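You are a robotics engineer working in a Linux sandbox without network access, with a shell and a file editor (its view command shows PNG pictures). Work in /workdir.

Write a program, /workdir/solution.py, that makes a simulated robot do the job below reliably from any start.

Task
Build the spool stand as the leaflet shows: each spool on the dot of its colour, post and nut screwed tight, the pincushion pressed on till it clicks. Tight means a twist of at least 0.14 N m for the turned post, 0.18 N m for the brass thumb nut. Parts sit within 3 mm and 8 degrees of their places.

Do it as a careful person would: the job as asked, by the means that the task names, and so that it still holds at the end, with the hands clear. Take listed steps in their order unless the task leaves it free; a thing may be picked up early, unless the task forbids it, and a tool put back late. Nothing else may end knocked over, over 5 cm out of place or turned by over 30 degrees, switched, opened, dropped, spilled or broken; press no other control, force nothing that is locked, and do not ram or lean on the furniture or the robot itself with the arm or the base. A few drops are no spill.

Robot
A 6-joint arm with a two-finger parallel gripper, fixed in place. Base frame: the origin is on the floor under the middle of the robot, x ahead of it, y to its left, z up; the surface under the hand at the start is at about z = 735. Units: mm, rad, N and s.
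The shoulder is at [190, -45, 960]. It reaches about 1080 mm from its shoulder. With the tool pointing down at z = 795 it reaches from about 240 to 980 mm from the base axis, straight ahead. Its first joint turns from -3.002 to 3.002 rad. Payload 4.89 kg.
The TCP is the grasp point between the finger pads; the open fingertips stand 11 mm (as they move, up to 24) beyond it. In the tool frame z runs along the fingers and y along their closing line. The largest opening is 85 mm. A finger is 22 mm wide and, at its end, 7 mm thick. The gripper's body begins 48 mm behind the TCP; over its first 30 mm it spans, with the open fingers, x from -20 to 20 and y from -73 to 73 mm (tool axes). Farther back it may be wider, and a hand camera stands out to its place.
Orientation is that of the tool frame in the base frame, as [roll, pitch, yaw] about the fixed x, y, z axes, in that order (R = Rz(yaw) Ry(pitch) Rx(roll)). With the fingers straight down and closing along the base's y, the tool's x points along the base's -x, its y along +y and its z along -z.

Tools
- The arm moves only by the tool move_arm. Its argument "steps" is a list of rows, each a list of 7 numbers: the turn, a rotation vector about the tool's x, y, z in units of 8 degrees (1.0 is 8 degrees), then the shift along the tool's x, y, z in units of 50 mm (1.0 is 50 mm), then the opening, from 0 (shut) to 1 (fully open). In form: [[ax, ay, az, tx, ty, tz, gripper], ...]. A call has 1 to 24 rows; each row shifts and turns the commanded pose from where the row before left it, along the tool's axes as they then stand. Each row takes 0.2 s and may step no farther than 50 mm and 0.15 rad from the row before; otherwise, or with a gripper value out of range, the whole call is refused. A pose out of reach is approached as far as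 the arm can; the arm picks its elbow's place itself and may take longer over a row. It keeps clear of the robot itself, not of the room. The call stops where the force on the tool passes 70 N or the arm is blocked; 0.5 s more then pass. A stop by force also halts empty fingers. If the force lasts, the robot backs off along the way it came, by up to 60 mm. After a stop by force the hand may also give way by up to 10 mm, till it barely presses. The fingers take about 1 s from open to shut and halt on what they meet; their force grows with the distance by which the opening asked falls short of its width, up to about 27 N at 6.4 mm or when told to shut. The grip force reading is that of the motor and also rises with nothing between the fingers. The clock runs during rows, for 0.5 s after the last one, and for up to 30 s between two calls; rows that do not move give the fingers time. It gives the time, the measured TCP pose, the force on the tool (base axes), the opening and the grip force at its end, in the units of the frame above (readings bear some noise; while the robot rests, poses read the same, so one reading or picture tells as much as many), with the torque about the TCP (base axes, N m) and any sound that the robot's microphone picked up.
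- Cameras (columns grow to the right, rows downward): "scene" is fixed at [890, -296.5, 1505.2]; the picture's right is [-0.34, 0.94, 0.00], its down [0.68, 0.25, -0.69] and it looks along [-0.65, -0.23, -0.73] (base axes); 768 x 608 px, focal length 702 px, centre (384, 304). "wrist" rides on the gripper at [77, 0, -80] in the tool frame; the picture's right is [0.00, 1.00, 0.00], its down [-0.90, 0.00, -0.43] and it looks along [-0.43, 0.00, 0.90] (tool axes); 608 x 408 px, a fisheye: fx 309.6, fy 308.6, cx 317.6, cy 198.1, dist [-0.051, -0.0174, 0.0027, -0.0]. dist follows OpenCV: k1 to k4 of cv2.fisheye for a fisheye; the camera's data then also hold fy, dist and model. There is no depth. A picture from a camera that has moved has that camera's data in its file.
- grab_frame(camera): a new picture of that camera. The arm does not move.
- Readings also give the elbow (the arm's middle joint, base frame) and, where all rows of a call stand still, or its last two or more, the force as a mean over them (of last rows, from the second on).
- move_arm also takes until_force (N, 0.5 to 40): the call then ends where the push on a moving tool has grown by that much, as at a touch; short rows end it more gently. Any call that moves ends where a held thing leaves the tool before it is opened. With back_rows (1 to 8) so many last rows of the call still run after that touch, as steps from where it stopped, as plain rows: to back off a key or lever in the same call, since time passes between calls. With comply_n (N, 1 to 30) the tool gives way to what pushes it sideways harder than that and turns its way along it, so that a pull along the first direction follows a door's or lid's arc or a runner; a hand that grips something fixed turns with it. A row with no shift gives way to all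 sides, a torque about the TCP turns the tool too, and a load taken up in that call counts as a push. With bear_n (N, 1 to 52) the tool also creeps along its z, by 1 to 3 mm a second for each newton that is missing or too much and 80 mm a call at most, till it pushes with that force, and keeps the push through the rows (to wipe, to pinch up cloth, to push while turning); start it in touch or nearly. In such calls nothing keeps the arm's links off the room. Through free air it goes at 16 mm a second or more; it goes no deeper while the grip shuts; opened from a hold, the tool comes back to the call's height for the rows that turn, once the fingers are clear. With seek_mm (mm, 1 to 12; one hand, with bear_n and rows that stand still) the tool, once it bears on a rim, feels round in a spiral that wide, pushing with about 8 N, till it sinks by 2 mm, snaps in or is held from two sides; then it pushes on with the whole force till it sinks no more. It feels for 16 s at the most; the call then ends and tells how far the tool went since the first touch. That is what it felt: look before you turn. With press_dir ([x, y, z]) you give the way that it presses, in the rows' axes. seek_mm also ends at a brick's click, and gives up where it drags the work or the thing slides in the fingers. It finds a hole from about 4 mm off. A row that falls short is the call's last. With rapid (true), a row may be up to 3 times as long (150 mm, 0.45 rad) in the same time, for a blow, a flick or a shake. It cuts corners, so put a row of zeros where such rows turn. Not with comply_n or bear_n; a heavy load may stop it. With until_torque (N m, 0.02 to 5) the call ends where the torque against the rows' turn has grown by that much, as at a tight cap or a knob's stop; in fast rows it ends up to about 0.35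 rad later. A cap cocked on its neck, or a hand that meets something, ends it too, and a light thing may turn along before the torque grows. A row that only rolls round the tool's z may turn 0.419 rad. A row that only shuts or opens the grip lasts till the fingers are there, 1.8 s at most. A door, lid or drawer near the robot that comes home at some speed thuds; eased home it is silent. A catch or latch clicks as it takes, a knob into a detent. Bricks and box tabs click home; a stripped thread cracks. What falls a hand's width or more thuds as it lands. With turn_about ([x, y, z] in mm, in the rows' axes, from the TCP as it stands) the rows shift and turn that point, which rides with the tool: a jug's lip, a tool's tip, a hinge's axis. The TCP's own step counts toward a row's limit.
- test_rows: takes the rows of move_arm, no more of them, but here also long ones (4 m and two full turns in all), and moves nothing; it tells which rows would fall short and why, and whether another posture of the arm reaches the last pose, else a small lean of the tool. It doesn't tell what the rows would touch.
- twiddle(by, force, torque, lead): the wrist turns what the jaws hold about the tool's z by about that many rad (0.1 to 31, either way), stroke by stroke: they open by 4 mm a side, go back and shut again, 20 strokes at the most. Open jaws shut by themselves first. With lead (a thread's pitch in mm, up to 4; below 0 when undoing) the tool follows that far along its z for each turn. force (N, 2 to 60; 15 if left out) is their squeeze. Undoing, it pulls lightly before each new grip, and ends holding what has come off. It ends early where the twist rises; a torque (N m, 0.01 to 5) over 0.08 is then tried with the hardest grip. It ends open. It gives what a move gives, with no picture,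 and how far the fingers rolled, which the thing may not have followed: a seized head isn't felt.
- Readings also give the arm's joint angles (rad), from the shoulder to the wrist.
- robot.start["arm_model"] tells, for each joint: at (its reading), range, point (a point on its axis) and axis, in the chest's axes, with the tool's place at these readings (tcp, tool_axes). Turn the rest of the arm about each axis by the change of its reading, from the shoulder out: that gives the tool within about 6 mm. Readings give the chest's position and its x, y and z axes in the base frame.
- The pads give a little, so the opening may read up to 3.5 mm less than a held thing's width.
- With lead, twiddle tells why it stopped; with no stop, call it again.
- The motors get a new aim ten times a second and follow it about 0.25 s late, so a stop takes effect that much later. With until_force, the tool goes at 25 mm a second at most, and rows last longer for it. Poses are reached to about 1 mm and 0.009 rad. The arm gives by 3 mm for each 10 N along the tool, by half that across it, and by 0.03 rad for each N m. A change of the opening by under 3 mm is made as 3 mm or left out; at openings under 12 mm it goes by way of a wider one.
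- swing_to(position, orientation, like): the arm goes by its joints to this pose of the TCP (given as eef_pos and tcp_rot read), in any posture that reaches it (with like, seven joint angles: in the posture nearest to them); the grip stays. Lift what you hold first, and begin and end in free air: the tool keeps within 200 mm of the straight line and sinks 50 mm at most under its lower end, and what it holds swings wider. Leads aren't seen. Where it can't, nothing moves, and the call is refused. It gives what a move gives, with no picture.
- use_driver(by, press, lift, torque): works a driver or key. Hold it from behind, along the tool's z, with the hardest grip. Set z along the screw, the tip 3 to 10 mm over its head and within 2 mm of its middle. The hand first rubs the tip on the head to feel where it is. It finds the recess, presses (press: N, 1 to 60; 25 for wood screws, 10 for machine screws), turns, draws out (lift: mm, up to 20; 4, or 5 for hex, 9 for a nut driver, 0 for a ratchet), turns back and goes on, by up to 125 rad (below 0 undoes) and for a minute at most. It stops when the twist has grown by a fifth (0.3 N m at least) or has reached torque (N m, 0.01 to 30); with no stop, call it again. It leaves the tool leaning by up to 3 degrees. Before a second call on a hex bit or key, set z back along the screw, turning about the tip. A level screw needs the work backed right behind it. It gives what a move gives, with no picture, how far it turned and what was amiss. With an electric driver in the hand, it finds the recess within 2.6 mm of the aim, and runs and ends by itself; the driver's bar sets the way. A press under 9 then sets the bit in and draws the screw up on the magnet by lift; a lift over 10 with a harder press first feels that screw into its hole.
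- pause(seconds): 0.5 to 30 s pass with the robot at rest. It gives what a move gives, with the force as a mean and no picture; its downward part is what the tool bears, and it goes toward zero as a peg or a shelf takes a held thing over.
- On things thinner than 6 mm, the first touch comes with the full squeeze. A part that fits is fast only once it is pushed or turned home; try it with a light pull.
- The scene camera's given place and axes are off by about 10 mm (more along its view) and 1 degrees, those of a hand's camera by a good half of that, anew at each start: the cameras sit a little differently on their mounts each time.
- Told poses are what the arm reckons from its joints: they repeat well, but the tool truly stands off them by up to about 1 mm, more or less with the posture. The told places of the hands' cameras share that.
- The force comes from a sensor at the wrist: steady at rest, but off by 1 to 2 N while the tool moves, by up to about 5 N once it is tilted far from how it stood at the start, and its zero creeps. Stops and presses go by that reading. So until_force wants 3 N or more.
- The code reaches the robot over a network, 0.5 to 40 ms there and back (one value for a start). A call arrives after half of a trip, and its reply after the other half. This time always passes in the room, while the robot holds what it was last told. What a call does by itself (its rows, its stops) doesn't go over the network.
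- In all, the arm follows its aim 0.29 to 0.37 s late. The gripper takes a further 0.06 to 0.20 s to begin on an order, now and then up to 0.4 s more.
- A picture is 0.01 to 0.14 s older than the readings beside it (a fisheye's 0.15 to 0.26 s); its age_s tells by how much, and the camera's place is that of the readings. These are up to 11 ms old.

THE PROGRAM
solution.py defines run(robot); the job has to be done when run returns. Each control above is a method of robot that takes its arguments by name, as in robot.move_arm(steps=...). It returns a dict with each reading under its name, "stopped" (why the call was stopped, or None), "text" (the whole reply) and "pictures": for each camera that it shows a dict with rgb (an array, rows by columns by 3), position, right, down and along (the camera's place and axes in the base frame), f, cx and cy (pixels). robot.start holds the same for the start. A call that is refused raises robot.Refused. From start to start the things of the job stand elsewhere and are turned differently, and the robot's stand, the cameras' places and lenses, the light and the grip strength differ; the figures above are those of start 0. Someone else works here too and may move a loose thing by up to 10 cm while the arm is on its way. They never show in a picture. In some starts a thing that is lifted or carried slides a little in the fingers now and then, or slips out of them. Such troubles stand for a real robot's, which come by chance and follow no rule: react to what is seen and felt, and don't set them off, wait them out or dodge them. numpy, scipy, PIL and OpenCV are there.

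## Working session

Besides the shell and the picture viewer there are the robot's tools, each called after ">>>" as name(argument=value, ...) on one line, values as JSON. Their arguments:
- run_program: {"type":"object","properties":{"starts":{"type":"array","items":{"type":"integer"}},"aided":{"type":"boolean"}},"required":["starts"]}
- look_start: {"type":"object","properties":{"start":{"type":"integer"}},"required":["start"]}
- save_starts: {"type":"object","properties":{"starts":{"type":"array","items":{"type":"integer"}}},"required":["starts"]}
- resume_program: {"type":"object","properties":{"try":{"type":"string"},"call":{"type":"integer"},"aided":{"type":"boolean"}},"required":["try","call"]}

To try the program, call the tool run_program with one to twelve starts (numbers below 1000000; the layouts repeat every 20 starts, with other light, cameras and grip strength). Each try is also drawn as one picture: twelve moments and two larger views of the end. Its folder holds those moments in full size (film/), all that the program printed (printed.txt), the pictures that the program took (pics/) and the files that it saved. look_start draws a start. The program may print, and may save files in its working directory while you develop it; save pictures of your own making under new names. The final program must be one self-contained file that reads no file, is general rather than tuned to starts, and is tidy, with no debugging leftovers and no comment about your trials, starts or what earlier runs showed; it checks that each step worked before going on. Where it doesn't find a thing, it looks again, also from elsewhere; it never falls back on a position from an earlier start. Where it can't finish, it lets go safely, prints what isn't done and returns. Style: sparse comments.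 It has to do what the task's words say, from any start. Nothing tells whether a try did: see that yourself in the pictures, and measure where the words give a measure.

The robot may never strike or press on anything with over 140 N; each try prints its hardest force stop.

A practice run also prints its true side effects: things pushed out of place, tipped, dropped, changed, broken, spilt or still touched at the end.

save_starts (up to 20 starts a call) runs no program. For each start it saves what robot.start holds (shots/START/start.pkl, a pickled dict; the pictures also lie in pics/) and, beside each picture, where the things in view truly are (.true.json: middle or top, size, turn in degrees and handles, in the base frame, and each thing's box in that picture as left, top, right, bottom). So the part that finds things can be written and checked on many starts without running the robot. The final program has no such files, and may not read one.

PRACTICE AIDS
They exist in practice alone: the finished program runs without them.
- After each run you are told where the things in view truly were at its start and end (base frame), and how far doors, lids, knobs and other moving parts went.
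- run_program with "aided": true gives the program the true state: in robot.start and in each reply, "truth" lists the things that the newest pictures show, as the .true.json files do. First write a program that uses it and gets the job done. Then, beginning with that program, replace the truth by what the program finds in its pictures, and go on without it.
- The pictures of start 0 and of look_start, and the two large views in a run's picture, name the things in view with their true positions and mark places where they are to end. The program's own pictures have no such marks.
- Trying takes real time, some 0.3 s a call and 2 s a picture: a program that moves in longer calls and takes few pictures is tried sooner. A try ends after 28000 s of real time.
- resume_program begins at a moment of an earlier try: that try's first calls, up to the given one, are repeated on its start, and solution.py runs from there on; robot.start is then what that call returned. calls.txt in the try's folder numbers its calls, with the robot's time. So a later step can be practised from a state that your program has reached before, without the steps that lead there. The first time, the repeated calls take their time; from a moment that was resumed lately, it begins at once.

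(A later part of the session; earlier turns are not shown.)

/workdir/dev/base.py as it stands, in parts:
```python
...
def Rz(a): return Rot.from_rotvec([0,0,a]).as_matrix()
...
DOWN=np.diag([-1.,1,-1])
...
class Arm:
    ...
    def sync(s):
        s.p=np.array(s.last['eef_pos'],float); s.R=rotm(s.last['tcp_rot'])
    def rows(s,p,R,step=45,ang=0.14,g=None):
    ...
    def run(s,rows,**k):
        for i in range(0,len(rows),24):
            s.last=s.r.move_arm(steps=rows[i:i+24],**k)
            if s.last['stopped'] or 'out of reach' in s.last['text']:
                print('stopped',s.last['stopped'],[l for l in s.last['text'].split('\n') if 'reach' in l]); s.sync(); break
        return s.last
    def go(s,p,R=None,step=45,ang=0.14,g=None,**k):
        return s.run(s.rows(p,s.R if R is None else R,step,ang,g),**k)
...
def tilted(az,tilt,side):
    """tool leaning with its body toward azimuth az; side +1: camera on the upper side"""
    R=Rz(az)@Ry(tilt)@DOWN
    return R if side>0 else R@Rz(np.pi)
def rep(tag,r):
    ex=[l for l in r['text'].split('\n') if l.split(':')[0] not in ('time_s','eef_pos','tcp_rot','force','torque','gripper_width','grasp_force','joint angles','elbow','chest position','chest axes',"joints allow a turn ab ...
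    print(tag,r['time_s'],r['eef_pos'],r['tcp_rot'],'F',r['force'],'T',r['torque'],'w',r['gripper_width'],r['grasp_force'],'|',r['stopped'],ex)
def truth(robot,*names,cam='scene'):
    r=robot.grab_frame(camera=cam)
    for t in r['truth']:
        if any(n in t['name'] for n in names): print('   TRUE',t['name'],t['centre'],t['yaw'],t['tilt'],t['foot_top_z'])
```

```bash
cd /workdir; sed -i "s/'|',r\['stopped'\],ex)/'|',[e[:70] for e in ex if not e.startswith('mean')])/; s/print('stopped',s.last\['stopped'\],/print('stopped',/" dev/base.py; cat dev/base.py > solution.py; cat >> solution.py <<'E'
def run(robot):
    a=Arm(robot);a.g=45/85
    a.go(a.p+[0,0,90]);a.go(a.p,Rz(-1.5)@DOWN)
    F=np.array([450.3,-585.6,758.8])
    names=['red','orange','yellow','green','blue','purple']
    pos=dict(red=(657,-514),orange=(366,-426),yellow=(593,-501),green=(618,-589),blue=(586,-415),purple=(705,-590))
    yaw0=-1.5
    def turn(p,yaw):
        nonlocal yaw0
        a.run(a.rows((a.p+p)/2,Rz((yaw+yaw0)/2)@DOWN)+a.rows(p,Rz(yaw)@DOWN));yaw0=yaw
    for i,n in enumerate(names):
        an=np.pi/2+i*np.pi/3
        pin=F+55*np.array([np.cos(an),np.sin(an),0])
        yaw=(an-np.pi+4.2)%(2*np.pi)-4.2
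        yaw=np.clip(yaw,-4.1,1.75)
        s=np.array([pos[n][0]+.45,pos[n][1]-.6,735])
        py=-1.5 if n!='orange' else -2.5
        a.go([*a.p[:2],950],g=42/85)
        turn(np.r_[s[:2],950],py)
        a.go(s+[0,0,60]);a.go(s+[0,0,40],step=10)
        rep(n+' shut',a.go(a.p,g=0))
        a.go([*a.p[:2],950])
        rep('carry',a.last)
        if a.last['gripper_width']<20: continue
        off=np.array([np.cos(i),np.sin(i),0])*i*.4
        turn(np.r_[pin[:2],950]+off,yaw)
        a.go(pin+off+[0,0,40+38])
        robot.pause(seconds=.5)
        truth(robot,n,cam='wrist')
        print('pin',pin,off)
        rep('down',a.go(pin+off+[0,0,38],step=2,until_force=5))
        rep('open',a.go(a.p,g=40/85))
        a.go(a.p+[0,0,60])
        truth(robot,n,'foot',cam='wrist')
    a.go([*a.p[:2],950],g=40/85)
    T=np.array([194.4,-614.5,735])
    turn(np.r_[T[:2],950],-2.5)
    a.go(T+[0,0,60]);robot.pause(seconds=.5);truth(robot,'tier',cam='wrist')
    rep('down',a.go(T+[0,0,28],step=2,until_force=5))
    a.go(a.p+[0,0,2.5])
    rep('shut',a.go(a.p,g=0));h=a.p[2]-735
    a.go([*a.p[:2],950])
    turn(np.r_[F[:2],950],-2.5+np.radians(-8))
    a.go(F+[0,0,121+6+h]);robot.pause(seconds=.5);truth(robot,'tier',cam='wrist')
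    rep('down',a.go(F+[0,0,84+h],step=2,until_force=5))
    rep('open',a.go(a.p,g=40/85))
    a.go(a.p+[0,0,60])
    truth(robot,'tier','foot','nut',cam='wrist')
    truth(robot,'tier','foot','nut')
E
```

```text
(no output)
```

>>> resume_program(try="009_start1", call=34, aided=true)

```text
start 1: the program ran to its end; ended at 312 s after 104 calls; force stops 0; side effects: none; picture: runs/012_start1/film.png
truly, at the start (base frame, mm): red wooden spool middle [657.0, -514.0, 755.0], turned 163.0 degrees; orange wooden spool middle [366.0, -426.0, 755.0], turned 84.0 degrees; yellow wooden spool middle [593.0, -501.0, 755.0], turned 124.0 degrees; green wooden spool middle [618.0, -589.0, 755.0], turned -82.0 degrees; blue wooden spool middle [586.0, -415.0, 755.0], turned -157.0 degrees; purple wooden spool middle [705.0, -590.0, 755.0], turned -29.0 degrees; upper tier middle [194.0, -614.0, 747.0], turned -100.0 degrees; wound steel bobbin middle [474.0, -440.0, 741.0], turned -165.0 degrees; wound steel bobbin middle [709.0, -446.0, 741.0], turned -95.0 degrees; wound steel bobbin middle [416.0, -446.0, 741.0], turned 115.0 degrees; wound steel bobbin middle [518.0, -723.0, 741.0], turned 135.0 degrees; china thimble middle [93.0, -489.0, 747.0], turned -140.0 degrees; turned post middle [294.0, -449.0, 750.0], turned 120.0 degrees; brass thumb nut middle [331.0, -729.0, 749.0], turned 125.0 degrees; pincushion top middle [167.0, -480.0, 754.0], turned -73.0 degrees; stand foot middle [450.0, -585.0, 763.0], turned 180.0 degrees
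truly, at the end (base frame, mm): red wooden spool middle [450.0, -530.0, 779.0], turned 163.0 degrees; orange wooden spool middle [403.0, -558.0, 779.0], turned -164.0 degrees; yellow wooden spool middle [402.0, -613.0, 779.0], turned -120.0 degrees; green wooden spool middle [449.0, -641.0, 779.0], turned 92.0 degrees; blue wooden spool middle [497.0, -614.0, 779.0], turned 78.0 degrees; purple wooden spool middle [497.0, -558.0, 779.0], turned -83.0 degrees; upper tier middle [194.0, -616.0, 747.0], turned -101.0 degrees; wound steel bobbin middle [474.0, -440.0, 741.0], turned -165.0 degrees; wound steel bobbin middle [709.0, -446.0, 741.0], turned -95.0 degrees; wound steel bobbin middle [416.0, -446.0, 741.0], turned 115.0 degrees; wound steel bobbin middle [518.0, -723.0, 741.0], turned 135.0 degrees; china thimble middle [93.0, -489.0, 747.0], turned -140.0 degrees; turned post middle [450.0, -585.0, 820.0], turned 125.0 degrees; brass thumb nut middle [331.0, -729.0, 749.0], turned 125.0 degrees; pincushion top middle [167.0, -480.0, 754.0], turned -73.0 degrees; stand foot middle [450.0, -585.0, 763.0], turned -180.0 degrees
] 78.0 0 [797.0, 838.0]
pin [ 497.93139721 -613.1         758.8       ] [-1.04582979 -1.21088399  0.        ]
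down 267.3 [497.3, -613.7, 798.0] [3.138, -0.002, -0.522] F [-0.2, 0.2, 3.6] T [0.13, 0.03, 0.0] w 28.4 33.2 | []
open 268.5 [497.3, -613.6, 797.1] [3.138, -0.002, -0.522] F [-0.8, -0.3, 0.8] T [0.05, -0.11, 0.01] w 39.6 0.1 | []
   TRUE blue wooden spool [497.0, -614.0, 779.0] 78.0 0 [759.0, 799.0]
   TRUE stand foot [450.0, -585.0, 763.0] -180.0 0 [735.0, 791.0]
purple shut 278.4 [705.1, -590.7, 774.8] [-3.14, 0.005, 1.637] F [-0.4, -0.1, 0.9] T [0.02, -0.02, -0.01] w 30.0 32.8 | []
carry 279.8 [705.3, -590.0, 950.1] [-3.14, 0.003, 1.637] F [-0.2, 0.0, -0.3] T [0.01, -0.01, -0.01] w 30.0 32.8 | []
   TRUE purple wooden spool [499.0, -559.0, 817.0] -87.0 0 [797.0, 837.0]
pin [ 497.93139721 -558.1         758.8       ] [ 0.56732437 -1.91784855  0.        ]
stopped []
down 286.3 [497.8, -559.0, 828.4] [3.14, 0.004, 0.525] F [-1.4, 0.4, 0.6] T [0.06, -0.1, -0.01] w 29.6 32.6 | ['stopped in row 7: the force on the tool changed by as much as was aske']
open 287.5 [499.1, -559.6, 828.4] [3.14, 0.002, 0.525] F [-1.1, -0.4, 0.3] T [0.06, -0.13, -0.02] w 40.4 0.1 | []
   TRUE purple wooden spool [497.0, -558.0, 779.0] -83.0 0 [759.0, 799.0]
   TRUE stand foot [450.0, -585.0, 763.0] -180.0 0 [735.0, 791.0]
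   TRUE upper tier [194.0, -614.0, 747.0] -100.0 0 [735.0, 760.0]
stopped []
down 298.2 [195.5, -613.4, 765.2] [3.14, -0.001, 0.637] F [-0.5, -0.3, 0.7] T [0.05, -0.04, 0.0] w 40.4 0.1 | ['stopped in row 16: the force on the tool changed by as much as was ask']
shut 300.5 [195.3, -613.5, 767.2] [3.138, -0.001, 0.637] F [-0.3, -0.5, 0.2] T [0.03, -0.03, 0.0] w 24.0 33.1 | []
stopped []
   TRUE upper tier [194.0, -616.0, 747.0] -101.0 0 [735.0, 760.0]
stopped []
down 309.8 [449.8, -585.8, 903.9] [-3.14, -0.001, 0.508] F [0.0, 0.5, 1.4] T [-0.03, 0.02, -0.01] w 0.0 23.1 | ['stopped in row 10: the force on the tool changed by as much as was ask']
open 311.2 [449.7, -585.8, 903.9] [-3.14, -0.001, 0.508] F [-0.2, 0.3, 1.2] T [-0.05, -0.03, -0.01] w 40.0 0.0 | []
   TRUE upper tier [194.0, -616.0, 747.0] -101.0 0 [735.0, 760.0]
   TRUE brass thumb nut [331.0, -729.0, 749.0] 125.0 90 [735.0, 763.0]
   TRUE stand foot [450.0, -585.0, 763.0] -180.0 0 [735.0, 791.0]
   TRUE upper tier [194.0, -616.0, 747.0] -101.0 0 [735.0, 760.0]
   TRUE brass thumb nut [331.0, -729.0, 749.0] 125.0 90 [735.0, 763.0]
   TRUE stand foot [450.0, -585.0, 763.0] -180.0 0 [735.0, 791.0]
```

```bash
cd /workdir; cut -c1-200 runs/012_start1/printed.txt | grep -v '^stopped' | head -32
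```

```text
red shut 162.9 [657.0, -514.6, 774.6] [-3.142, 0.0, 1.639] F [-0.7, 0.1, 1.1] T [-0.01, -0.08, 0.02] w 28.8 32.7 | []
carry 164.3 [657.1, -514.4, 949.8] [-3.14, -0.002, 1.639] F [-0.4, 0.1, 0.6] T [-0.01, -0.07, -0.01] w 28.8 32.7 | []
   TRUE red wooden spool [450.0, -529.0, 821.0] 162.0 0 [801.0, 841.0]
pin [ 450.3 -530.6  758.8] [0. 0. 0.]
down 173.1 [450.2, -530.8, 797.4] [3.14, 0.002, 1.573] F [-0.4, 0.1, 0.5] T [0.01, -0.05, 0.01] w 28.4 32.7 | []
open 174.3 [450.2, -530.8, 797.5] [3.14, 0.002, 1.573] F [-0.1, 0.3, 0.4] T [-0.03, -0.02, 0.02] w 39.6 0.1 | []
   TRUE red wooden spool [450.0, -530.0, 779.0] 163.0 0 [759.0, 799.0]
   TRUE stand foot [450.0, -585.0, 763.0] -180.0 0 [735.0, 791.0]
orange shut 182.6 [366.0, -426.5, 774.8] [-3.14, 0.0, 0.644] F [-0.8, 0.3, 0.8] T [-0.01, -0.1, 0.02] w 29.6 32.9 | []
carry 184.0 [366.2, -426.5, 950.8] [-3.14, 0.0, 0.644] F [-0.5, 0.2, -0.3] T [-0.02, -0.07, -0.02] w 29.6 32.9 | []
   TRUE orange wooden spool [403.0, -557.0, 817.0] -163.0 0 [797.0, 837.0]
pin [ 402.66860279 -558.1         758.8       ] [0.21612092 0.33658839 0.        ]
down 194.8 [402.8, -557.9, 798.5] [-3.14, -0.002, 2.616] F [-1.3, 0.8, 4.0] T [0.06, -0.14, 0.01] w 29.6 32.4 | []
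open 196.4 [402.7, -557.7, 796.9] [-3.14, -0.002, 2.616] F [-0.3, 0.0, 0.5] T [0.01, -0.05, 0.01] w 40.4 0.1 | []
   TRUE orange wooden spool [403.0, -558.0, 779.0] -164.0 0 [759.0, 799.0]
   TRUE stand foot [450.0, -585.0, 763.0] -180.0 0 [735.0, 791.0]
yellow shut 205.0 [593.2, -501.2, 775.8] [3.14, 0.0, 1.644] F [-0.2, -0.5, 1.0] T [0.08, -0.06, 0.0] w 29.2 32.8 | []
carry 206.4 [593.2, -500.7, 950.3] [3.14, -0.002, 1.644] F [-0.3, -0.1, -0.2] T [0.03, -0.04, -0.02] w 29.2 32.2 | []
   TRUE yellow wooden spool [402.0, -613.0, 817.0] -120.0 0 [797.0, 837.0]
pin [ 402.66860279 -613.1         758.8       ] [-0.33291747  0.72743794  0.        ]
down 217.5 [402.4, -612.8, 799.7] [3.14, 0.0, -2.614] F [-0.5, 0.0, 1.6] T [0.0, -0.08, 0.01] w 29.2 32.6 | ['stopped in row 20: the force on the tool changed by as much as was ask']
open 218.5 [402.4, -612.8, 799.6] [3.14, 0.0, -2.612] F [-0.6, 0.0, 0.9] T [0.01, -0.09, 0.01] w 40.0 0.0 | []
   TRUE yellow wooden spool [402.0, -613.0, 779.0] -120.0 0 [759.0, 799.0]
   TRUE stand foot [450.0, -585.0, 763.0] -180.0 0 [735.0, 791.0]
green shut 229.0 [618.5, -589.8, 774.2] [-3.141, 0.003, 1.641] F [-0.7, 0.3, 0.5] T [-0.05, -0.08, 0.01] w 29.2 32.7 | []
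carry 230.4 [618.3, -589.6, 949.9] [-3.141, 0.001, 1.641] F [-0.2, -0.1, 0.2] T [0.01, -0.01, -0.01] w 29.2 32.8 | []
   TRUE green wooden spool [449.0, -642.0, 817.0] 94.0 0 [797.0, 837.0]
pin [ 450.3 -640.6  758.8] [-1.187991    0.16934401  0.        ]
down 242.4 [449.2, -639.6, 798.5] [3.141, -0.003, -1.573] F [-0.9, 0.9, 5.2] T [0.09, -0.07, 0.0] w 28.8 32.7 | []
open 244.1 [449.2, -639.6, 798.5] [-3.14, -0.002, -1.573] F [-0.9, -0.4, 0.8] T [0.07, -0.13, 0.0] w 40.0 0.0 | []
   TRUE green wooden spool [449.0, -641.0, 779.0] 92.0 0 [759.0, 799.0]
   TRUE stand foot [450.0, -585.0, 763.0] -180.0 0 [735.0, 791.0]
```

```bash
cd /workdir; tail -18 runs/012_start1/calls.txt | head -20; cat dev/base.py > solution.py; cat >> solution.py <<'E'
def run(robot):
    a=Arm(robot);a.g=40/85
    F=np.array([450.0,-585.6,758.8])
    yaw0=-2.5
    def turn(p,yaw):
        nonlocal yaw0
        a.run(a.rows((a.p+p)/2,Rz((yaw+yaw0)/2)@DOWN)+a.rows(p,Rz(yaw)@DOWN));yaw0=yaw
    T=np.array([194.3,-616.3,735])
    for k in range(3):
        turn(np.r_[T[:2],950],-2.5)
        a.go(T+[0,0,60],g=40/85);
        a.go(T+[0,0,33.5],step=10)
        rep('shut',a.go(a.p,g=0));h=a.p[2]-735
        rep('lift',a.go([*a.p[:2],950]))
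        if a.last['gripper_width']>20: break
    turn(np.r_[F[:2],950],-2.5+np.radians(-7))
    a.go(F+[0,0,121+6+h]);robot.pause(seconds=.5);truth(robot,'tier',cam='wrist')
    rep('down',a.go(F+[0,0,84+h],step=2,until_force=5))
    rep('open',a.go(a.p,g=40/85))
    a.go(a.p+[0,0,60])
    truth(robot,'tier','foot','nut',cam='wrist')
    a.go([340,-690,950],Rz(-2.5)@DOWN)
    a.go([340,-690,850])
    r=robot.grab_frame(camera='wrist')
    t=[t for t in r['truth'] if 'nut' in t['name']][0];print(t)
    az=np.radians(t['yaw']-90);ax=np.array([np.cos(az),np.sin(az),0])
    G=np.array(t['centre'])+[.3,-.5,0]+ax*(21-23)
    R=tilted(az,np.pi/4,1);z=R[:,2]
    a.go(a.p,Rz(-1)@DOWN)
    p=G-z*(24-6)
    rep('hover',a.go(p+[0,0,70],R,g=42/85))
    rep('down',a.go(p,step=10))
    rep('shut',a.go(p,g=0))
    robot.grab_frame(camera='wrist')
    rep('lift',a.go(p+[0,0,190],step=25))
    truth(robot,'nut',cam='wrist')
    R2=tilted(az+np.pi,np.pi/4,-1)
    p2=F+[0,0,121+21]-R2[:,2]*18
    rep('over',a.go(p2+[0,0,30],R2))
    rep('over',a.go(p2+[0,0,4]))
    robot.pause(seconds=.5)
    truth(robot,'nut',cam='wrist')
    rep('touch',a.go(p2+[0,0,-14],step=1,until_force=4))
    truth(robot,'nut',cam='wrist')
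    rep('open',a.go(a.p,g=42/85))
    rep('back',a.go(a.p-R2[:,2]*60,step=20))
    truth(robot,'nut',cam='wrist')
    rep('up',a.go([*F[:2],960],tilted(az,0,1)))
    truth(robot,'nut','tier','foot')
E
```

```text
121 289.6 s move_arm
122 291.9 s move_arm
123 293.3 s move_arm
124 294.3 s pause
125 294.4 s grab_frame
126 298.2 s move_arm
127 299.1 s move_arm
128 300.5 s move_arm
129 301.9 s move_arm
130 304.6 s move_arm
131 306.3 s move_arm
132 307.3 s pause
133 307.3 s grab_frame
134 309.8 s move_arm
135 311.2 s move_arm
136 312.3 s move_arm
137 312.3 s grab_frame
138 312.3 s grab_frame
```

>>> resume_program(try="012_start1", call=138, aided=true)

```text
start 1: the program ran to its end; ended at 375 s after 44 calls; force stops 0; side effects: none; picture: runs/013_start1/film.png
truly, at the start (base frame, mm): red wooden spool middle [657.0, -514.0, 755.0], turned 163.0 degrees; orange wooden spool middle [366.0, -426.0, 755.0], turned 84.0 degrees; yellow wooden spool middle [593.0, -501.0, 755.0], turned 124.0 degrees; green wooden spool middle [618.0, -589.0, 755.0], turned -82.0 degrees; blue wooden spool middle [586.0, -415.0, 755.0], turned -157.0 degrees; purple wooden spool middle [705.0, -590.0, 755.0], turned -29.0 degrees; upper tier middle [194.0, -614.0, 747.0], turned -100.0 degrees; wound steel bobbin middle [474.0, -440.0, 741.0], turned -165.0 degrees; wound steel bobbin middle [709.0, -446.0, 741.0], turned -95.0 degrees; wound steel bobbin middle [416.0, -446.0, 741.0], turned 115.0 degrees; wound steel bobbin middle [518.0, -723.0, 741.0], turned 135.0 degrees; china thimble middle [93.0, -489.0, 747.0], turned -140.0 degrees; turned post middle [294.0, -449.0, 750.0], turned 120.0 degrees; brass thumb nut middle [331.0, -729.0, 749.0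], turned 125.0 degrees; pincushion top middle [167.0, -480.0, 754.0], turned -73.0 degrees; stand foot middle [450.0, -585.0, 763.0], turned 180.0 degrees
truly, at the end (base frame, mm): red wooden spool middle [450.0, -530.0, 779.0], turned 161.0 degrees; orange wooden spool middle [402.0, -557.0, 779.0], turned -158.0 degrees; yellow wooden spool middle [402.0, -612.0, 779.0], turned -110.0 degrees; green wooden spool middle [451.0, -641.0, 779.0], turned 97.0 degrees; blue wooden spool middle [498.0, -614.0, 779.0], turned 78.0 degrees; purple wooden spool middle [498.0, -557.0, 779.0], turned -96.0 degrees; upper tier middle [417.0, -617.0, 812.0], turned 93.0 degrees; wound steel bobbin middle [474.0, -440.0, 741.0], turned -165.0 degrees; wound steel bobbin middle [709.0, -446.0, 741.0], turned -95.0 degrees; wound steel bobbin middle [416.0, -446.0, 741.0], turned 115.0 degrees; wound steel bobbin middle [518.0, -723.0, 741.0], turned 135.0 degrees; china thimble middle [93.0, -489.0, 747.0], turned -140.0 degrees; turned post middle [450.0, -585.0, 820.0], turned 125.0 degrees; brass thumb nut middle [319.0, -735.0, 749.0], turned 59.0 degrees; pincushion top middle [167.0, -480.0, 754.0], turned -73.0 degrees; stand foot middle [450.0, -585.0, 763.0], turned -180.0 degrees
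 -123.0 74 [774.0, 910.0]
stopped []
down 344.2 [449.8, -585.4, 915.2] [-3.135, 0.005, 0.52] F [-0.3, 0.4, 1.2] T [-0.02, -0.03, 0.0] w 0.0 27.1 | ['stopped in row 4: the force on the tool changed by as much as was aske']
open 345.8 [449.8, -585.4, 915.2] [-3.135, 0.004, 0.52] F [-0.2, 0.2, 1.0] T [-0.03, -0.01, 0.0] w 40.0 0.1 | []
   TRUE upper tier [426.0, -607.0, 842.0] -128.0 74 [775.0, 908.0]
   TRUE brass thumb nut [331.0, -729.0, 749.0] 125.0 90 [735.0, 763.0]
   TRUE stand foot [450.0, -585.0, 763.0] -180.0 0 [735.0, 791.0]
{'name': 'brass thumb nut', 'centre': [331.0, -729.0, 749.0], 'size': [28.0, 28.0, 46.0], 'yaw': 125.0, 'tilt': 90, 'foot_top_z': [735.0, 763.0]}
hover 355.7 [340.7, -723.3, 831.3] [-3.138, -0.782, -2.534] F [1.4, 0.1, 2.2] T [0.06, 0.06, -0.07] w 42.8 0.1 | []
down 358.4 [342.5, -724.6, 776.7] [3.117, -0.747, -2.526] F [1.2, -2.1, 36.5] T [0.77, -0.56, -0.47] w 33.2 2.8 | []
shut 359.9 [342.3, -725.5, 776.8] [-3.136, -0.751, -2.555] F [2.1, -5.8, 33.8] T [1.37, -0.89, -0.81] w 25.2 32.5 | []
stopped []
lift 361.0 [340.3, -723.6, 825.2] [-3.14, -0.784, -2.529] F [0.4, -0.5, 2.0] T [0.13, -0.01, -0.09] w 0.0 19.2 | ['stopped in row 3: the held thing left the tool; the commanded pose is ']
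   TRUE brass thumb nut [319.0, -735.0, 749.0] 59.0 90 [731.0, 766.0]
over 364.1 [438.9, -592.9, 944.2] [3.141, 0.785, -2.529] F [-2.3, 1.0, -0.7] T [-0.05, -0.34, -0.21] w 0.0 19.1 | []
over 364.9 [439.5, -592.9, 918.2] [3.142, 0.789, -2.527] F [-2.9, 1.3, -0.4] T [-0.11, -0.32, -0.25] w 0.0 19.1 | []
   TRUE brass thumb nut [319.0, -735.0, 749.0] 59.0 90 [731.0, 766.0]
stopped []
touch 370.4 [438.4, -593.5, 902.2] [-3.142, 0.787, -2.529] F [-2.7, 0.9, -0.5] T [-0.07, -0.3, -0.18] w 0.0 18.9 | ['stopped in row 18: the force on the tool changed by as much as was ask']
   TRUE brass thumb nut [319.0, -735.0, 749.0] 59.0 90 [731.0, 766.0]
open 372.1 [440.0, -592.9, 902.4] [3.141, 0.787, -2.527] F [-1.9, 1.2, -1.0] T [-0.07, -0.29, -0.18] w 42.4 0.0 | []
back 373.5 [404.4, -617.0, 944.4] [3.141, 0.787, -2.527] F [-2.5, 1.4, -0.8] T [-0.09, -0.32, -0.24] w 42.4 0.1 | []
   TRUE brass thumb nut [319.0, -735.0, 749.0] 59.0 90 [731.0, 766.0]
up 375.4 [451.4, -585.2, 959.8] [3.14, -0.002, -2.533] F [-0.5, 0.6, 0.1] T [-0.07, -0.06, -0.01] w 42.4 0.0 | []
   TRUE upper tier [417.0, -617.0, 812.0] 93.0 90 [745.0, 879.0]
   TRUE brass thumb nut [319.0, -735.0, 749.0] 59.0 90 [731.0, 766.0]
   TRUE stand foot [450.0, -585.0, 763.0] -180.0 0 [735.0, 791.0]
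```

```bash
cd /workdir; cut -c1-200 runs/013_start1/printed.txt | grep -v '^stopped' | head -14
```

```text
shut 321.6 [193.8, -616.1, 769.4] [-3.14, 0.004, 0.64] F [0.1, 0.7, 0.2] T [-0.09, 0.03, 0.01] w 0.0 26.1 | []
lift 323.3 [194.3, -616.6, 950.6] [-3.142, 0.004, 0.64] F [-0.4, 0.1, 0.6] T [-0.02, -0.05, -0.01] w 0.0 26.2 | []
shut 328.6 [193.9, -616.1, 768.9] [-3.14, 0.004, 0.64] F [-0.7, 0.0, 1.0] T [0.01, -0.07, 0.0] w 0.0 26.2 | []
lift 330.4 [194.4, -616.8, 950.5] [-3.14, 0.004, 0.64] F [-0.8, -0.2, 0.5] T [0.04, -0.1, -0.01] w 0.0 26.2 | []
shut 335.5 [193.6, -616.4, 768.6] [-3.14, 0.004, 0.64] F [0.1, 0.4, 0.6] T [-0.04, 0.03, 0.02] w 0.0 27.0 | []
lift 337.3 [194.1, -617.0, 950.4] [-3.14, 0.004, 0.64] F [-0.6, 0.1, -0.7] T [0.0, -0.06, -0.01] w 0.0 26.3 | []
   TRUE upper tier [426.0, -606.0, 842.0] -123.0 74 [774.0, 910.0]
down 344.2 [449.8, -585.4, 915.2] [-3.135, 0.005, 0.52] F [-0.3, 0.4, 1.2] T [-0.02, -0.03, 0.0] w 0.0 27.1 | ['stopped in row 4: the force on the tool changed by as much as was aske']
open 345.8 [449.8, -585.4, 915.2] [-3.135, 0.004, 0.52] F [-0.2, 0.2, 1.0] T [-0.03, -0.01, 0.0] w 40.0 0.1 | []
   TRUE upper tier [426.0, -607.0, 842.0] -128.0 74 [775.0, 908.0]
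   TRUE brass thumb nut [331.0, -729.0, 749.0] 125.0 90 [735.0, 763.0]
   TRUE stand foot [450.0, -585.0, 763.0] -180.0 0 [735.0, 791.0]
{'name': 'brass thumb nut', 'centre': [331.0, -729.0, 749.0], 'size': [28.0, 28.0, 46.0], 'yaw': 125.0, 'tilt': 90, 'foot_top_z': [735.0, 763.0]}
hover 355.7 [340.7, -723.3, 831.3] [-3.138, -0.782, -2.534] F [1.4, 0.1, 2.2] T [0.06, 0.06, -0.07] w 42.8 0.1 | []
```

```bash
cd /workdir; ls runs/013_start1/pics runs/013_start1/film; python3 - <<'E'
import cv2,glob,numpy as np
f=sorted(glob.glob('runs/013_start1/pics/*wrist.png'))[-8:-2]
print(f)
ims=[cv2.imread(x) for x in f]
cv2.imwrite('dev/a.png',np.vstack([np.hstack(ims[:3]),np.hstack(ims[3:])]))
E
```

```text
runs/013_start1/film:
00_139s.png
01_160s.png
02_173s.png
03_195s.png
04_217s.png
05_243s.png
06_256s.png
07_286s.png
08_314s.png
09_350s.png
10_370s.png
11_375s.png

runs/013_start1/pics:
161_scene.json
161_scene.png
181_wrist.json
181_wrist.png
185_wrist.json
185_wrist.png
189_wrist.json
189_wrist.png
194_wrist.json
194_wrist.png
196_wrist.json
196_wrist.png
200_wrist.json
200_wrist.png
203_wrist.json
203_wrist.png
206_wrist.json
206_wrist.png
208_scene.json
208_scene.png
['runs/013_start1/pics/181_wrist.png', 'runs/013_start1/pics/185_wrist.png', 'runs/013_start1/pics/189_wrist.png', 'runs/013_start1/pics/194_wrist.png', 'runs/013_start1/pics/196_wrist.png', 'runs/013_start1/pics/200_wrist.png']
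```

View /workdir/dev/a.png

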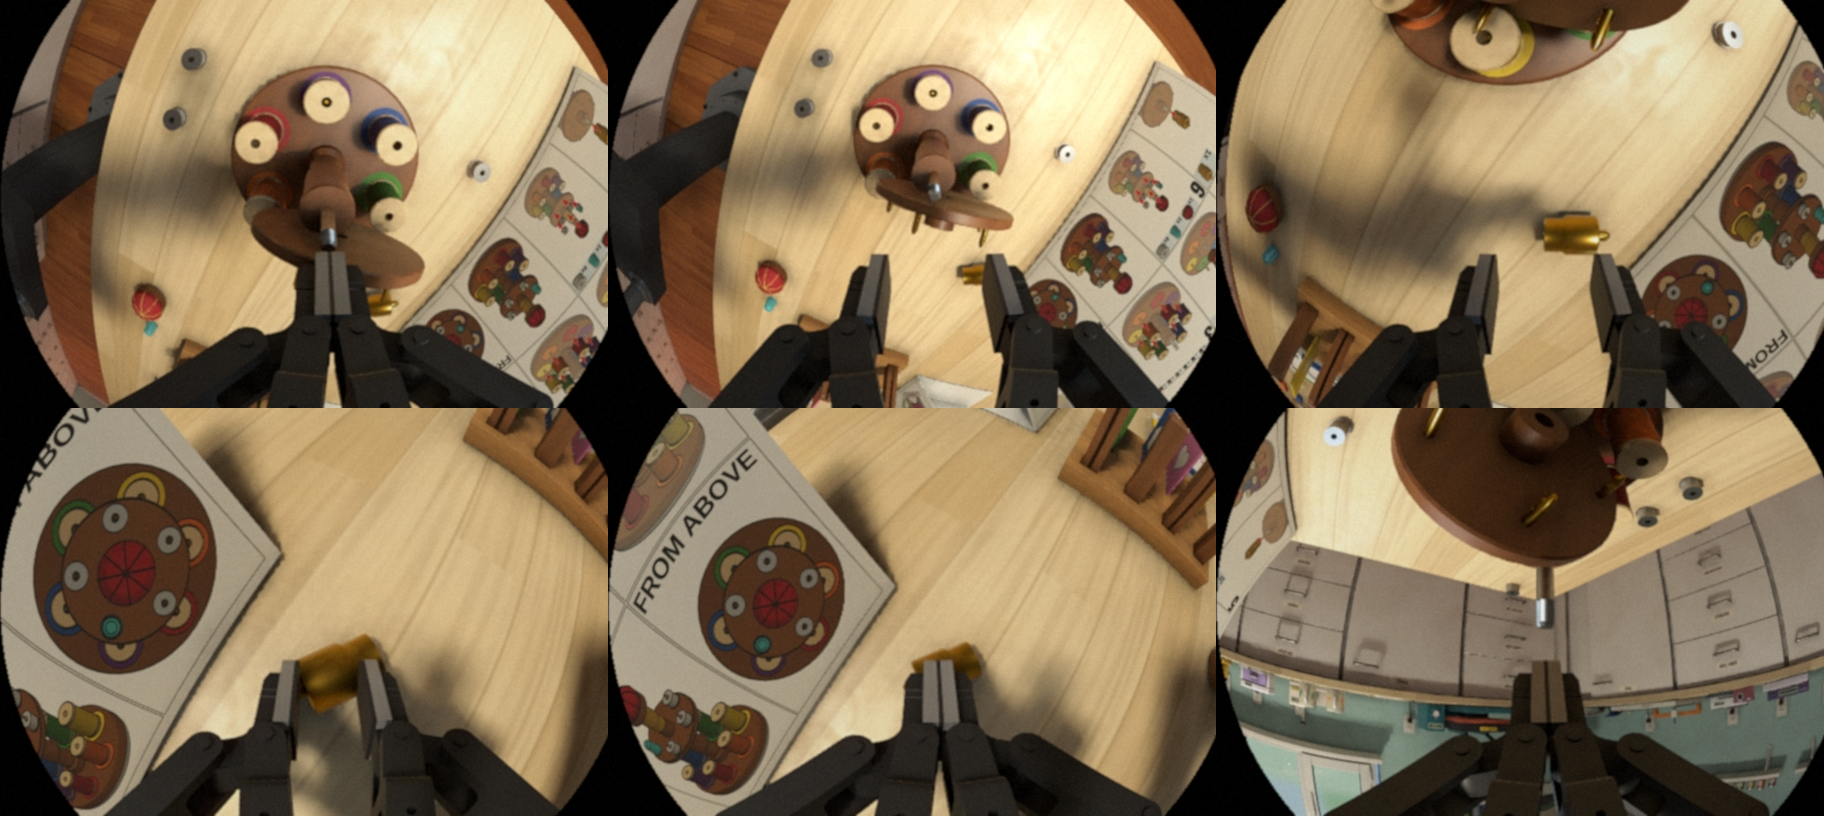

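```bash
cd /workdir; cat dev/base.py > solution.py; cat >> solution.py <<'E'
def run(robot):
    a=Arm(robot);a.g=40/85
    F=np.array([450.0,-585.6,758.8])
    yaw0=1.5-np.pi
    a.go([*a.p[:2],950])
    yaw0=np.arctan2(-a.R[1,0],-a.R[0,0]);print(yaw0)
    if yaw0>2: yaw0-=2*np.pi
    def turn(p,yaw):
        nonlocal yaw0
        a.run(a.rows((a.p+p)/2,Rz((yaw+yaw0)/2)@DOWN)+a.rows(p,Rz(yaw)@DOWN));yaw0=yaw
    def find(n):
        return [t for t in robot.grab_frame(camera='wrist')['truth'] if n in t['name']][0]
    T=np.array([194.3,-614.5,735])
    for k in range(3):
        turn(np.r_[T[:2],950],-2.5)
        t=find('tier');print(t);T[:2]=np.array(t['centre'][:2])+[.3,-.5]
        a.go(T+[0,0,60],g=40/85);
        a.go(T+[0,0,33.5],step=10)
        rep('shut',a.go(a.p,g=0));h=a.p[2]-735
        rep('lift',a.go([*a.p[:2],950]))
        if a.last['gripper_width']>20: break
    turn(np.r_[F[:2],950],-2.5+np.radians(-8))
    a.go(F+[0,0,121+6+h]);robot.pause(seconds=.5);truth(robot,'tier',cam='wrist')
    rep('down',a.go(F+[0,0,84+h],step=2,until_force=5))
    rep('open',a.go(a.p,g=40/85))
    a.go(a.p+[0,0,60])
    truth(robot,'tier','foot','nut',cam='wrist')
    turn(np.array([331,-729,950]),np.radians(-55))
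    a.go([331.3,-729.5,790],g=42/85)
    t=find('nut');print(t)
    G=np.array(t['centre'])+[.3,-.5,0]
    a.go(G+[0,0,12.5],step=10)
    rep('shut',a.go(a.p,g=0))
    a.go(a.p+[0,0,20])
    az=np.radians(-55-100);ax=np.array([np.cos(az),np.sin(az),0])
    G=np.array([300,-700,749.])
    turn(G+[0,0,32],az)
    rep('lay',a.go(G+[0,0,12.5],step=4))
    a.go(a.p,g=42/85)
    a.go(a.p+[0,0,50])
    t=find('nut');print(t)
    G=np.array(t['centre'])+[.3,-.5,0]+ax*(21-23)
    R=tilted(az,np.pi/4,1);z=R[:,2]
    p=G-z*(24-6)
    rep('hover',a.go(p+[0,0,50],R,g=42/85))
    rep('down',a.go(p,step=10))
    rep('shut',a.go(p,g=0))
    robot.grab_frame(camera='wrist')
    rep('lift',a.go(p+[0,0,190],step=25))
    truth(robot,'nut',cam='wrist')
    R2=tilted(az+np.pi,np.pi/4,-1)
    p2=F+[0,0,121+21]-R2[:,2]*18
    rep('over',a.go(p2+[0,0,30],R2))
    rep('over',a.go(p2+[0,0,4]))
    robot.pause(seconds=.5)
    truth(robot,'nut',cam='wrist')
    rep('touch',a.go(p2+[0,0,-14],step=1,until_force=4))
    truth(robot,'nut',cam='wrist')
    rep('open',a.go(a.p,g=42/85))
    rep('back',a.go(a.p-R2[:,2]*60,step=20))
    truth(robot,'nut',cam='wrist')
    rep('up',a.go([*F[:2],960],tilted(az,0,1)))
    truth(robot,'nut','tier','foot')
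E
```

```text
(no output)
```

>>> resume_program(try="012_start1", call=120, aided=true)

```text
start 1: the program ran to its end; ended at 347 s after 43 calls; force stops 0; side effects: none; picture: runs/014_start1/film.png
truly, at the start (base frame, mm): red wooden spool middle [657.0, -514.0, 755.0], turned 163.0 degrees; orange wooden spool middle [366.0, -426.0, 755.0], turned 84.0 degrees; yellow wooden spool middle [593.0, -501.0, 755.0], turned 124.0 degrees; green wooden spool middle [618.0, -589.0, 755.0], turned -82.0 degrees; blue wooden spool middle [586.0, -415.0, 755.0], turned -157.0 degrees; purple wooden spool middle [705.0, -590.0, 755.0], turned -29.0 degrees; upper tier middle [194.0, -614.0, 747.0], turned -100.0 degrees; wound steel bobbin middle [474.0, -440.0, 741.0], turned -165.0 degrees; wound steel bobbin middle [709.0, -446.0, 741.0], turned -95.0 degrees; wound steel bobbin middle [416.0, -446.0, 741.0], turned 115.0 degrees; wound steel bobbin middle [518.0, -723.0, 741.0], turned 135.0 degrees; china thimble middle [93.0, -489.0, 747.0], turned -140.0 degrees; turned post middle [294.0, -449.0, 750.0], turned 120.0 degrees; brass thumb nut middle [331.0, -729.0, 749.0], turned 125.0 degrees; pincushion top middle [167.0, -480.0, 754.0], turned -73.0 degrees; stand foot middle [450.0, -585.0, 763.0], turned 180.0 degrees
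truly, at the end (base frame, mm): red wooden spool middle [450.0, -530.0, 779.0], turned 161.0 degrees; orange wooden spool middle [403.0, -558.0, 779.0], turned -163.0 degrees; green wooden spool middle [449.0, -641.0, 779.0], turned 90.0 degrees; blue wooden spool middle [497.0, -614.0, 779.0], turned 78.0 degrees; purple wooden spool middle [497.0, -558.0, 779.0], turned -94.0 degrees; upper tier middle [450.0, -585.0, 857.0], turned -108.0 degrees; wound steel bobbin middle [474.0, -440.0, 741.0], turned -165.0 degrees; wound steel bobbin middle [709.0, -446.0, 741.0], turned -95.0 degrees; wound steel bobbin middle [416.0, -446.0, 741.0], turned 115.0 degrees; wound steel bobbin middle [518.0, -723.0, 741.0], turned 135.0 degrees; china thimble middle [93.0, -489.0, 747.0], turned -140.0 degrees; turned post middle [450.0, -585.0, 820.0], turned 125.0 degrees; brass thumb nut middle [450.0, -585.0, 899.0], turned 10.0 degrees; pincushion top middle [167.0, -480.0, 754.0], turned -73.0 degrees; stand foot middle [450.0, -585.0, 763.0], turned -180.0 degrees; spool stand leaflet middle [501.0, -879.0, 868.0], turned -177.0 degrees
F [-0.5, -0.4, 0.2] T [0.06, -0.05, -0.01] w 40.0 0.0 | []
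   TRUE upper tier [450.0, -586.0, 857.0] -108.0 0 [844.0, 869.0]
   TRUE brass thumb nut [331.0, -729.0, 749.0] 125.0 90 [735.0, 763.0]
   TRUE stand foot [450.0, -585.0, 763.0] -180.0 0 [735.0, 791.0]
{'name': 'brass thumb nut', 'centre': [331.0, -729.0, 749.0], 'size': [28.0, 28.0, 46.0], 'yaw': 125.0, 'tilt': 90, 'foot_top_z': [735.0, 763.0]}
shut 318.0 [332.0, -730.4, 759.7] [3.138, -0.001, 2.185] F [-0.7, 0.5, 0.9] T [-0.08, -0.06, 0.01] w 27.6 32.6 | []
lay 323.9 [300.3, -701.0, 760.0] [3.14, -0.002, 0.443] F [-0.3, 0.9, -1.0] T [-0.12, -0.03, 0.01] w 27.6 33.0 | []
{'name': 'brass thumb nut', 'centre': [304.0, -703.0, 749.0], 'size': [28.0, 28.0, 46.0], 'yaw': -65.0, 'tilt': 90, 'foot_top_z': [731.0, 766.0]}
hover 328.9 [294.4, -709.0, 810.8] [3.14, -0.783, 0.447] F [-2.1, 0.7, -1.6] T [0.0, -0.37, -0.11] w 41.6 0.1 | []
down 330.6 [294.8, -708.4, 760.1] [3.14, -0.785, 0.445] F [-2.1, 1.0, -0.7] T [-0.08, -0.29, -0.14] w 41.6 0.1 | []
shut 332.1 [294.8, -708.4, 760.2] [3.14, -0.784, 0.447] F [-2.0, 1.1, -0.6] T [-0.09, -0.28, -0.14] w 27.2 33.4 | []
lift 334.4 [294.9, -707.9, 950.2] [-3.142, -0.784, 0.445] F [-2.6, 0.5, -2.1] T [-0.03, -0.33, -0.15] w 27.2 33.1 | []
   TRUE brass thumb nut [304.0, -704.0, 939.0] -65.0 90 [921.0, 956.0]
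over 337.4 [461.2, -579.5, 942.3] [3.137, 0.789, 0.436] F [0.6, -0.4, 1.2] T [0.1, -0.11, -0.06] w 27.2 33.0 | []
over 338.3 [461.7, -579.2, 916.2] [3.136, 0.785, 0.436] F [1.2, 0.0, 1.0] T [0.06, -0.01, -0.04] w 27.2 32.9 | []
   TRUE brass thumb nut [451.0, -584.0, 906.0] 10.0 1 [883.0, 930.0]
stopped []
touch 341.9 [460.7, -580.5, 908.3] [-3.136, 0.786, 0.443] F [0.8, -0.9, 2.7] T [0.12, -0.01, -0.05] w 26.8 32.9 | ['stopped in row 10: the force on the tool changed by as much as was ask']
   TRUE brass thumb nut [450.0, -585.0, 899.0] 10.0 0 [876.0, 922.0]
open 343.1 [461.5, -579.1, 908.5] [-3.136, 0.786, 0.443] F [0.8, -0.2, 3.1] T [0.1, -0.12, -0.06] w 42.4 0.1 | []
back 345.2 [498.9, -561.7, 950.8] [-3.14, 0.785, 0.443] F [1.0, -0.1, 2.8] T [0.06, -0.05, -0.05] w 42.4 0.1 | []
   TRUE brass thumb nut [450.0, -585.0, 899.0] 10.0 0 [876.0, 922.0]
up 347.1 [450.2, -584.9, 959.9] [3.14, -0.002, 0.438] F [-0.5, 0.2, 0.6] T [-0.02, -0.06, -0.01] w 42.4 0.1 | []
   TRUE upper tier [450.0, -585.0, 857.0] -108.0 0 [844.0, 869.0]
   TRUE brass thumb nut [450.0, -585.0, 899.0] 10.0 0 [876.0, 922.0]
   TRUE stand foot [450.0, -585.0, 763.0] -180.0 0 [735.0, 791.0]
```

```bash
cd /workdir; cut -c1-200 runs/014_start1/printed.txt | grep -v '^stopped' | head -14
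```

```text
-2.6235926535897933
{'name': 'upper tier', 'centre': [194.0, -614.0, 747.0], 'size': [110.0, 110.0, 25.0], 'yaw': -100.0, 'tilt': 0, 'foot_top_z': [735.0, 760.0]}
shut 296.0 [194.4, -615.7, 768.4] [-3.142, 0.0, 0.642] F [-0.4, -0.1, 0.7] T [0.0, -0.03, 0.0] w 24.0 32.2 | []
lift 297.6 [194.5, -615.4, 950.6] [-3.142, 0.0, 0.642] F [-0.5, -0.2, -0.4] T [0.04, -0.04, -0.02] w 24.0 32.5 | []
   TRUE upper tier [450.0, -585.0, 899.0] -108.0 0 [886.0, 912.0]
down 308.1 [450.1, -586.2, 877.2] [-3.141, -0.002, 0.508] F [-0.6, 0.4, 4.3] T [0.08, -0.02, -0.01] w 24.0 32.7 | []
open 309.7 [450.1, -586.2, 877.2] [-3.141, -0.002, 0.508] F [-0.5, -0.4, 0.2] T [0.06, -0.05, -0.01] w 40.0 0.0 | []
   TRUE upper tier [450.0, -586.0, 857.0] -108.0 0 [844.0, 869.0]
   TRUE brass thumb nut [331.0, -729.0, 749.0] 125.0 90 [735.0, 763.0]
   TRUE stand foot [450.0, -585.0, 763.0] -180.0 0 [735.0, 791.0]
{'name': 'brass thumb nut', 'centre': [331.0, -729.0, 749.0], 'size': [28.0, 28.0, 46.0], 'yaw': 125.0, 'tilt': 90, 'foot_top_z': [735.0, 763.0]}
shut 318.0 [332.0, -730.4, 759.7] [3.138, -0.001, 2.185] F [-0.7, 0.5, 0.9] T [-0.08, -0.06, 0.01] w 27.6 32.6 | []
lay 323.9 [300.3, -701.0, 760.0] [3.14, -0.002, 0.443] F [-0.3, 0.9, -1.0] T [-0.12, -0.03, 0.01] w 27.6 33.0 | []
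{'name': 'brass thumb nut', 'centre': [304.0, -703.0, 749.0], 'size': [28.0, 28.0, 46.0], 'yaw': -65.0, 'tilt': 90, 'foot_top_z': [731.0, 766.0]}
```

```bash
cd /workdir; tail -1 runs/014_start1/calls.txt; cat dev/base.py > solution.py; cat >> solution.py <<'E'
def run(robot):
    a=Arm(robot);a.g=42/85
    F=np.array([450.0,-585.6,758.8])
    a.go([*F[:2],960],Rz(-1)@DOWN)
    rep('down',a.go([*F[:2],908],step=20))
    truth(robot,'nut','tier',cam='wrist')
    for i in range(5):
        r=robot.twiddle(by=31,force=15,torque=0.08,lead=1.25);rep('tw',r)
        truth(robot,'nut','tier','foot','turned')
        if r['stopped']: break
    a.last=r;a.sync()
    a.go(a.p,Rz(-1)@DOWN,g=.5)
    rep('shut',a.go(a.p,g=0))
    for i in range(16):
        a.go(a.p,Rz(-np.radians(3))@a.R)
        r=robot.pause(seconds=.5)
        print(i,r['tcp_rot'][2],r['torque'],r['force'],[l for l in r['text'].split('\n') if 'hear' in l],a.last['stopped'],[l for l in a.last['text'].split('\n') if 'hear' in l])
        if i%2==1: truth(robot,'nut','tier','foot','turned',cam='wrist')
        if r['torque'][2]>.3: break
    rep('open',a.go(a.p,g=.5))
    a.go(a.p+[0,0,70])
    truth(robot,'nut','tier','foot','turned')
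E
```

```text
163 347.1 s grab_frame
```

>>> resume_program(try="014_start1", call=163, aided=true)

```text
start 1: the program ran to its end; ended at 539 s after 34 calls; force stops 0; side effects: none; picture: runs/015_start1/film.png
truly, at the start (base frame, mm): red wooden spool middle [657.0, -514.0, 755.0], turned 163.0 degrees; orange wooden spool middle [366.0, -426.0, 755.0], turned 84.0 degrees; yellow wooden spool middle [593.0, -501.0, 755.0], turned 124.0 degrees; green wooden spool middle [618.0, -589.0, 755.0], turned -82.0 degrees; blue wooden spool middle [586.0, -415.0, 755.0], turned -157.0 degrees; purple wooden spool middle [705.0, -590.0, 755.0], turned -29.0 degrees; upper tier middle [194.0, -614.0, 747.0], turned -100.0 degrees; wound steel bobbin middle [474.0, -440.0, 741.0], turned -165.0 degrees; wound steel bobbin middle [709.0, -446.0, 741.0], turned -95.0 degrees; wound steel bobbin middle [416.0, -446.0, 741.0], turned 115.0 degrees; wound steel bobbin middle [518.0, -723.0, 741.0], turned 135.0 degrees; china thimble middle [93.0, -489.0, 747.0], turned -140.0 degrees; turned post middle [294.0, -449.0, 750.0], turned 120.0 degrees; brass thumb nut middle [331.0, -729.0, 749.0], turned 125.0 degrees; pincushion top middle [167.0, -480.0, 754.0], turned -73.0 degrees; stand foot middle [450.0, -585.0, 763.0], turned 180.0 degrees
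truly, at the end (base frame, mm): red wooden spool middle [450.0, -530.0, 779.0], turned 161.0 degrees; orange wooden spool middle [403.0, -558.0, 779.0], turned -163.0 degrees; green wooden spool middle [449.0, -641.0, 779.0], turned 90.0 degrees; blue wooden spool middle [497.0, -614.0, 779.0], turned 78.0 degrees; purple wooden spool middle [497.0, -558.0, 779.0], turned -94.0 degrees; upper tier middle [450.0, -585.0, 857.0], turned -112.0 degrees; wound steel bobbin middle [474.0, -440.0, 741.0], turned -165.0 degrees; wound steel bobbin middle [709.0, -446.0, 741.0], turned -95.0 degrees; wound steel bobbin middle [416.0, -446.0, 741.0], turned 115.0 degrees; wound steel bobbin middle [518.0, -723.0, 741.0], turned 135.0 degrees; china thimble middle [93.0, -489.0, 747.0], turned -140.0 degrees; turned post middle [450.0, -585.0, 820.0], turned 120.0 degrees; brass thumb nut middle [450.0, -585.0, 891.0], turned -6.0 degrees; pincushion top middle [167.0, -480.0, 754.0], turned -73.0 degrees; stand foot middle [450.0, -585.0, 763.0], turned 180.0 degrees; spool stand leaflet middle [501.0, -879.0, 868.0], turned -177.0 degrees
791.0]
tw 519.4 [450.1, -584.9, 904.4] [-3.129, -0.005, 2.103] F [-0.2, 0.2, 0.1] T [-0.02, -0.01, -0.01] w 41.2 0.1 | ['fingers rolled: 3.176', 'strokes: 4', 'stopped: the twist at the wrist rose to the torque asked for']
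   TRUE upper tier [450.0, -585.0, 857.0] -98.0 0 [844.0, 869.0]
   TRUE turned post [450.0, -585.0, 820.0] 135.0 0 [759.0, 880.0]
   TRUE brass thumb nut [450.0, -585.0, 891.0] 12.0 0 [868.0, 914.0]
   TRUE stand foot [450.0, -585.0, 763.0] 180.0 0 [735.0, 791.0]
shut 521.7 [449.9, -585.0, 904.5] [-3.138, -0.002, 2.14] F [-0.6, 0.3, 0.6] T [-0.03, -0.04, -0.03] w 27.6 32.8 | []
0 2.091 [0.0, -0.04, 0.13] [-0.4, 0.2, 0.0] [] None []
1 2.044 [0.04, -0.08, 0.15] [-0.6, -0.1, 1.2] [] None []
   TRUE upper tier [450.0, -585.0, 857.0] -103.0 0 [844.0, 869.0]
   TRUE turned post [450.0, -585.0, 820.0] 130.0 0 [759.0, 880.0]
   TRUE brass thumb nut [450.0, -585.0, 891.0] 7.0 0 [868.0, 914.0]
   TRUE stand foot [450.0, -585.0, 763.0] 180.0 0 [735.0, 791.0]
2 1.992 [-0.02, -0.02, 0.15] [-0.2, 0.3, 0.0] [] None []
3 1.943 [0.05, -0.02, 0.18] [-0.5, 0.1, -0.1] [] None []
   TRUE upper tier [450.0, -585.0, 857.0] -108.0 0 [844.0, 869.0]
   TRUE turned post [450.0, -585.0, 820.0] 125.0 0 [759.0, 880.0]
   TRUE brass thumb nut [450.0, -585.0, 891.0] 2.0 0 [868.0, 914.0]
   TRUE stand foot [450.0, -585.0, 763.0] 180.0 0 [735.0, 791.0]
4 1.887 [0.04, -0.09, 0.18] [-0.5, 0.4, 0.1] [] None []
5 1.833 [-0.03, -0.01, 0.21] [-0.3, -0.2, 0.3] [] None []
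   TRUE upper tier [450.0, -585.0, 857.0] -112.0 0 [844.0, 869.0]
   TRUE turned post [450.0, -585.0, 820.0] 120.0 0 [759.0, 880.0]
   TRUE brass thumb nut [450.0, -585.0, 891.0] -3.0 0 [868.0, 914.0]
   TRUE stand foot [450.0, -585.0, 763.0] 180.0 0 [735.0, 791.0]
6 1.785 [0.06, -0.08, 0.26] [-0.7, -0.3, 0.1] [] None []
7 1.735 [-0.02, -0.08, 0.33] [-0.6, 0.1, 0.5] [] None []
   TRUE upper tier [450.0, -585.0, 857.0] -112.0 0 [844.0, 869.0]
   TRUE turned post [450.0, -585.0, 820.0] 120.0 0 [759.0, 880.0]
   TRUE brass thumb nut [450.0, -585.0, 891.0] -6.0 0 [868.0, 914.0]
   TRUE stand foot [450.0, -585.0, 763.0] 180.0 0 [735.0, 791.0]
open 538.1 [449.8, -584.6, 904.1] [3.142, 0.002, 1.726] F [-0.6, 0.2, 0.1] T [-0.03, -0.07, 0.0] w 43.2 0.1 | []
   TRUE upper tier [450.0, -585.0, 857.0] -112.0 0 [844.0, 869.0]
   TRUE turned post [450.0, -585.0, 820.0] 120.0 0 [759.0, 880.0]
   TRUE brass thumb nut [450.0, -585.0, 891.0] -6.0 0 [868.0, 914.0]
   TRUE stand foot [450.0, -585.0, 763.0] 180.0 0 [735.0, 791.0]
```

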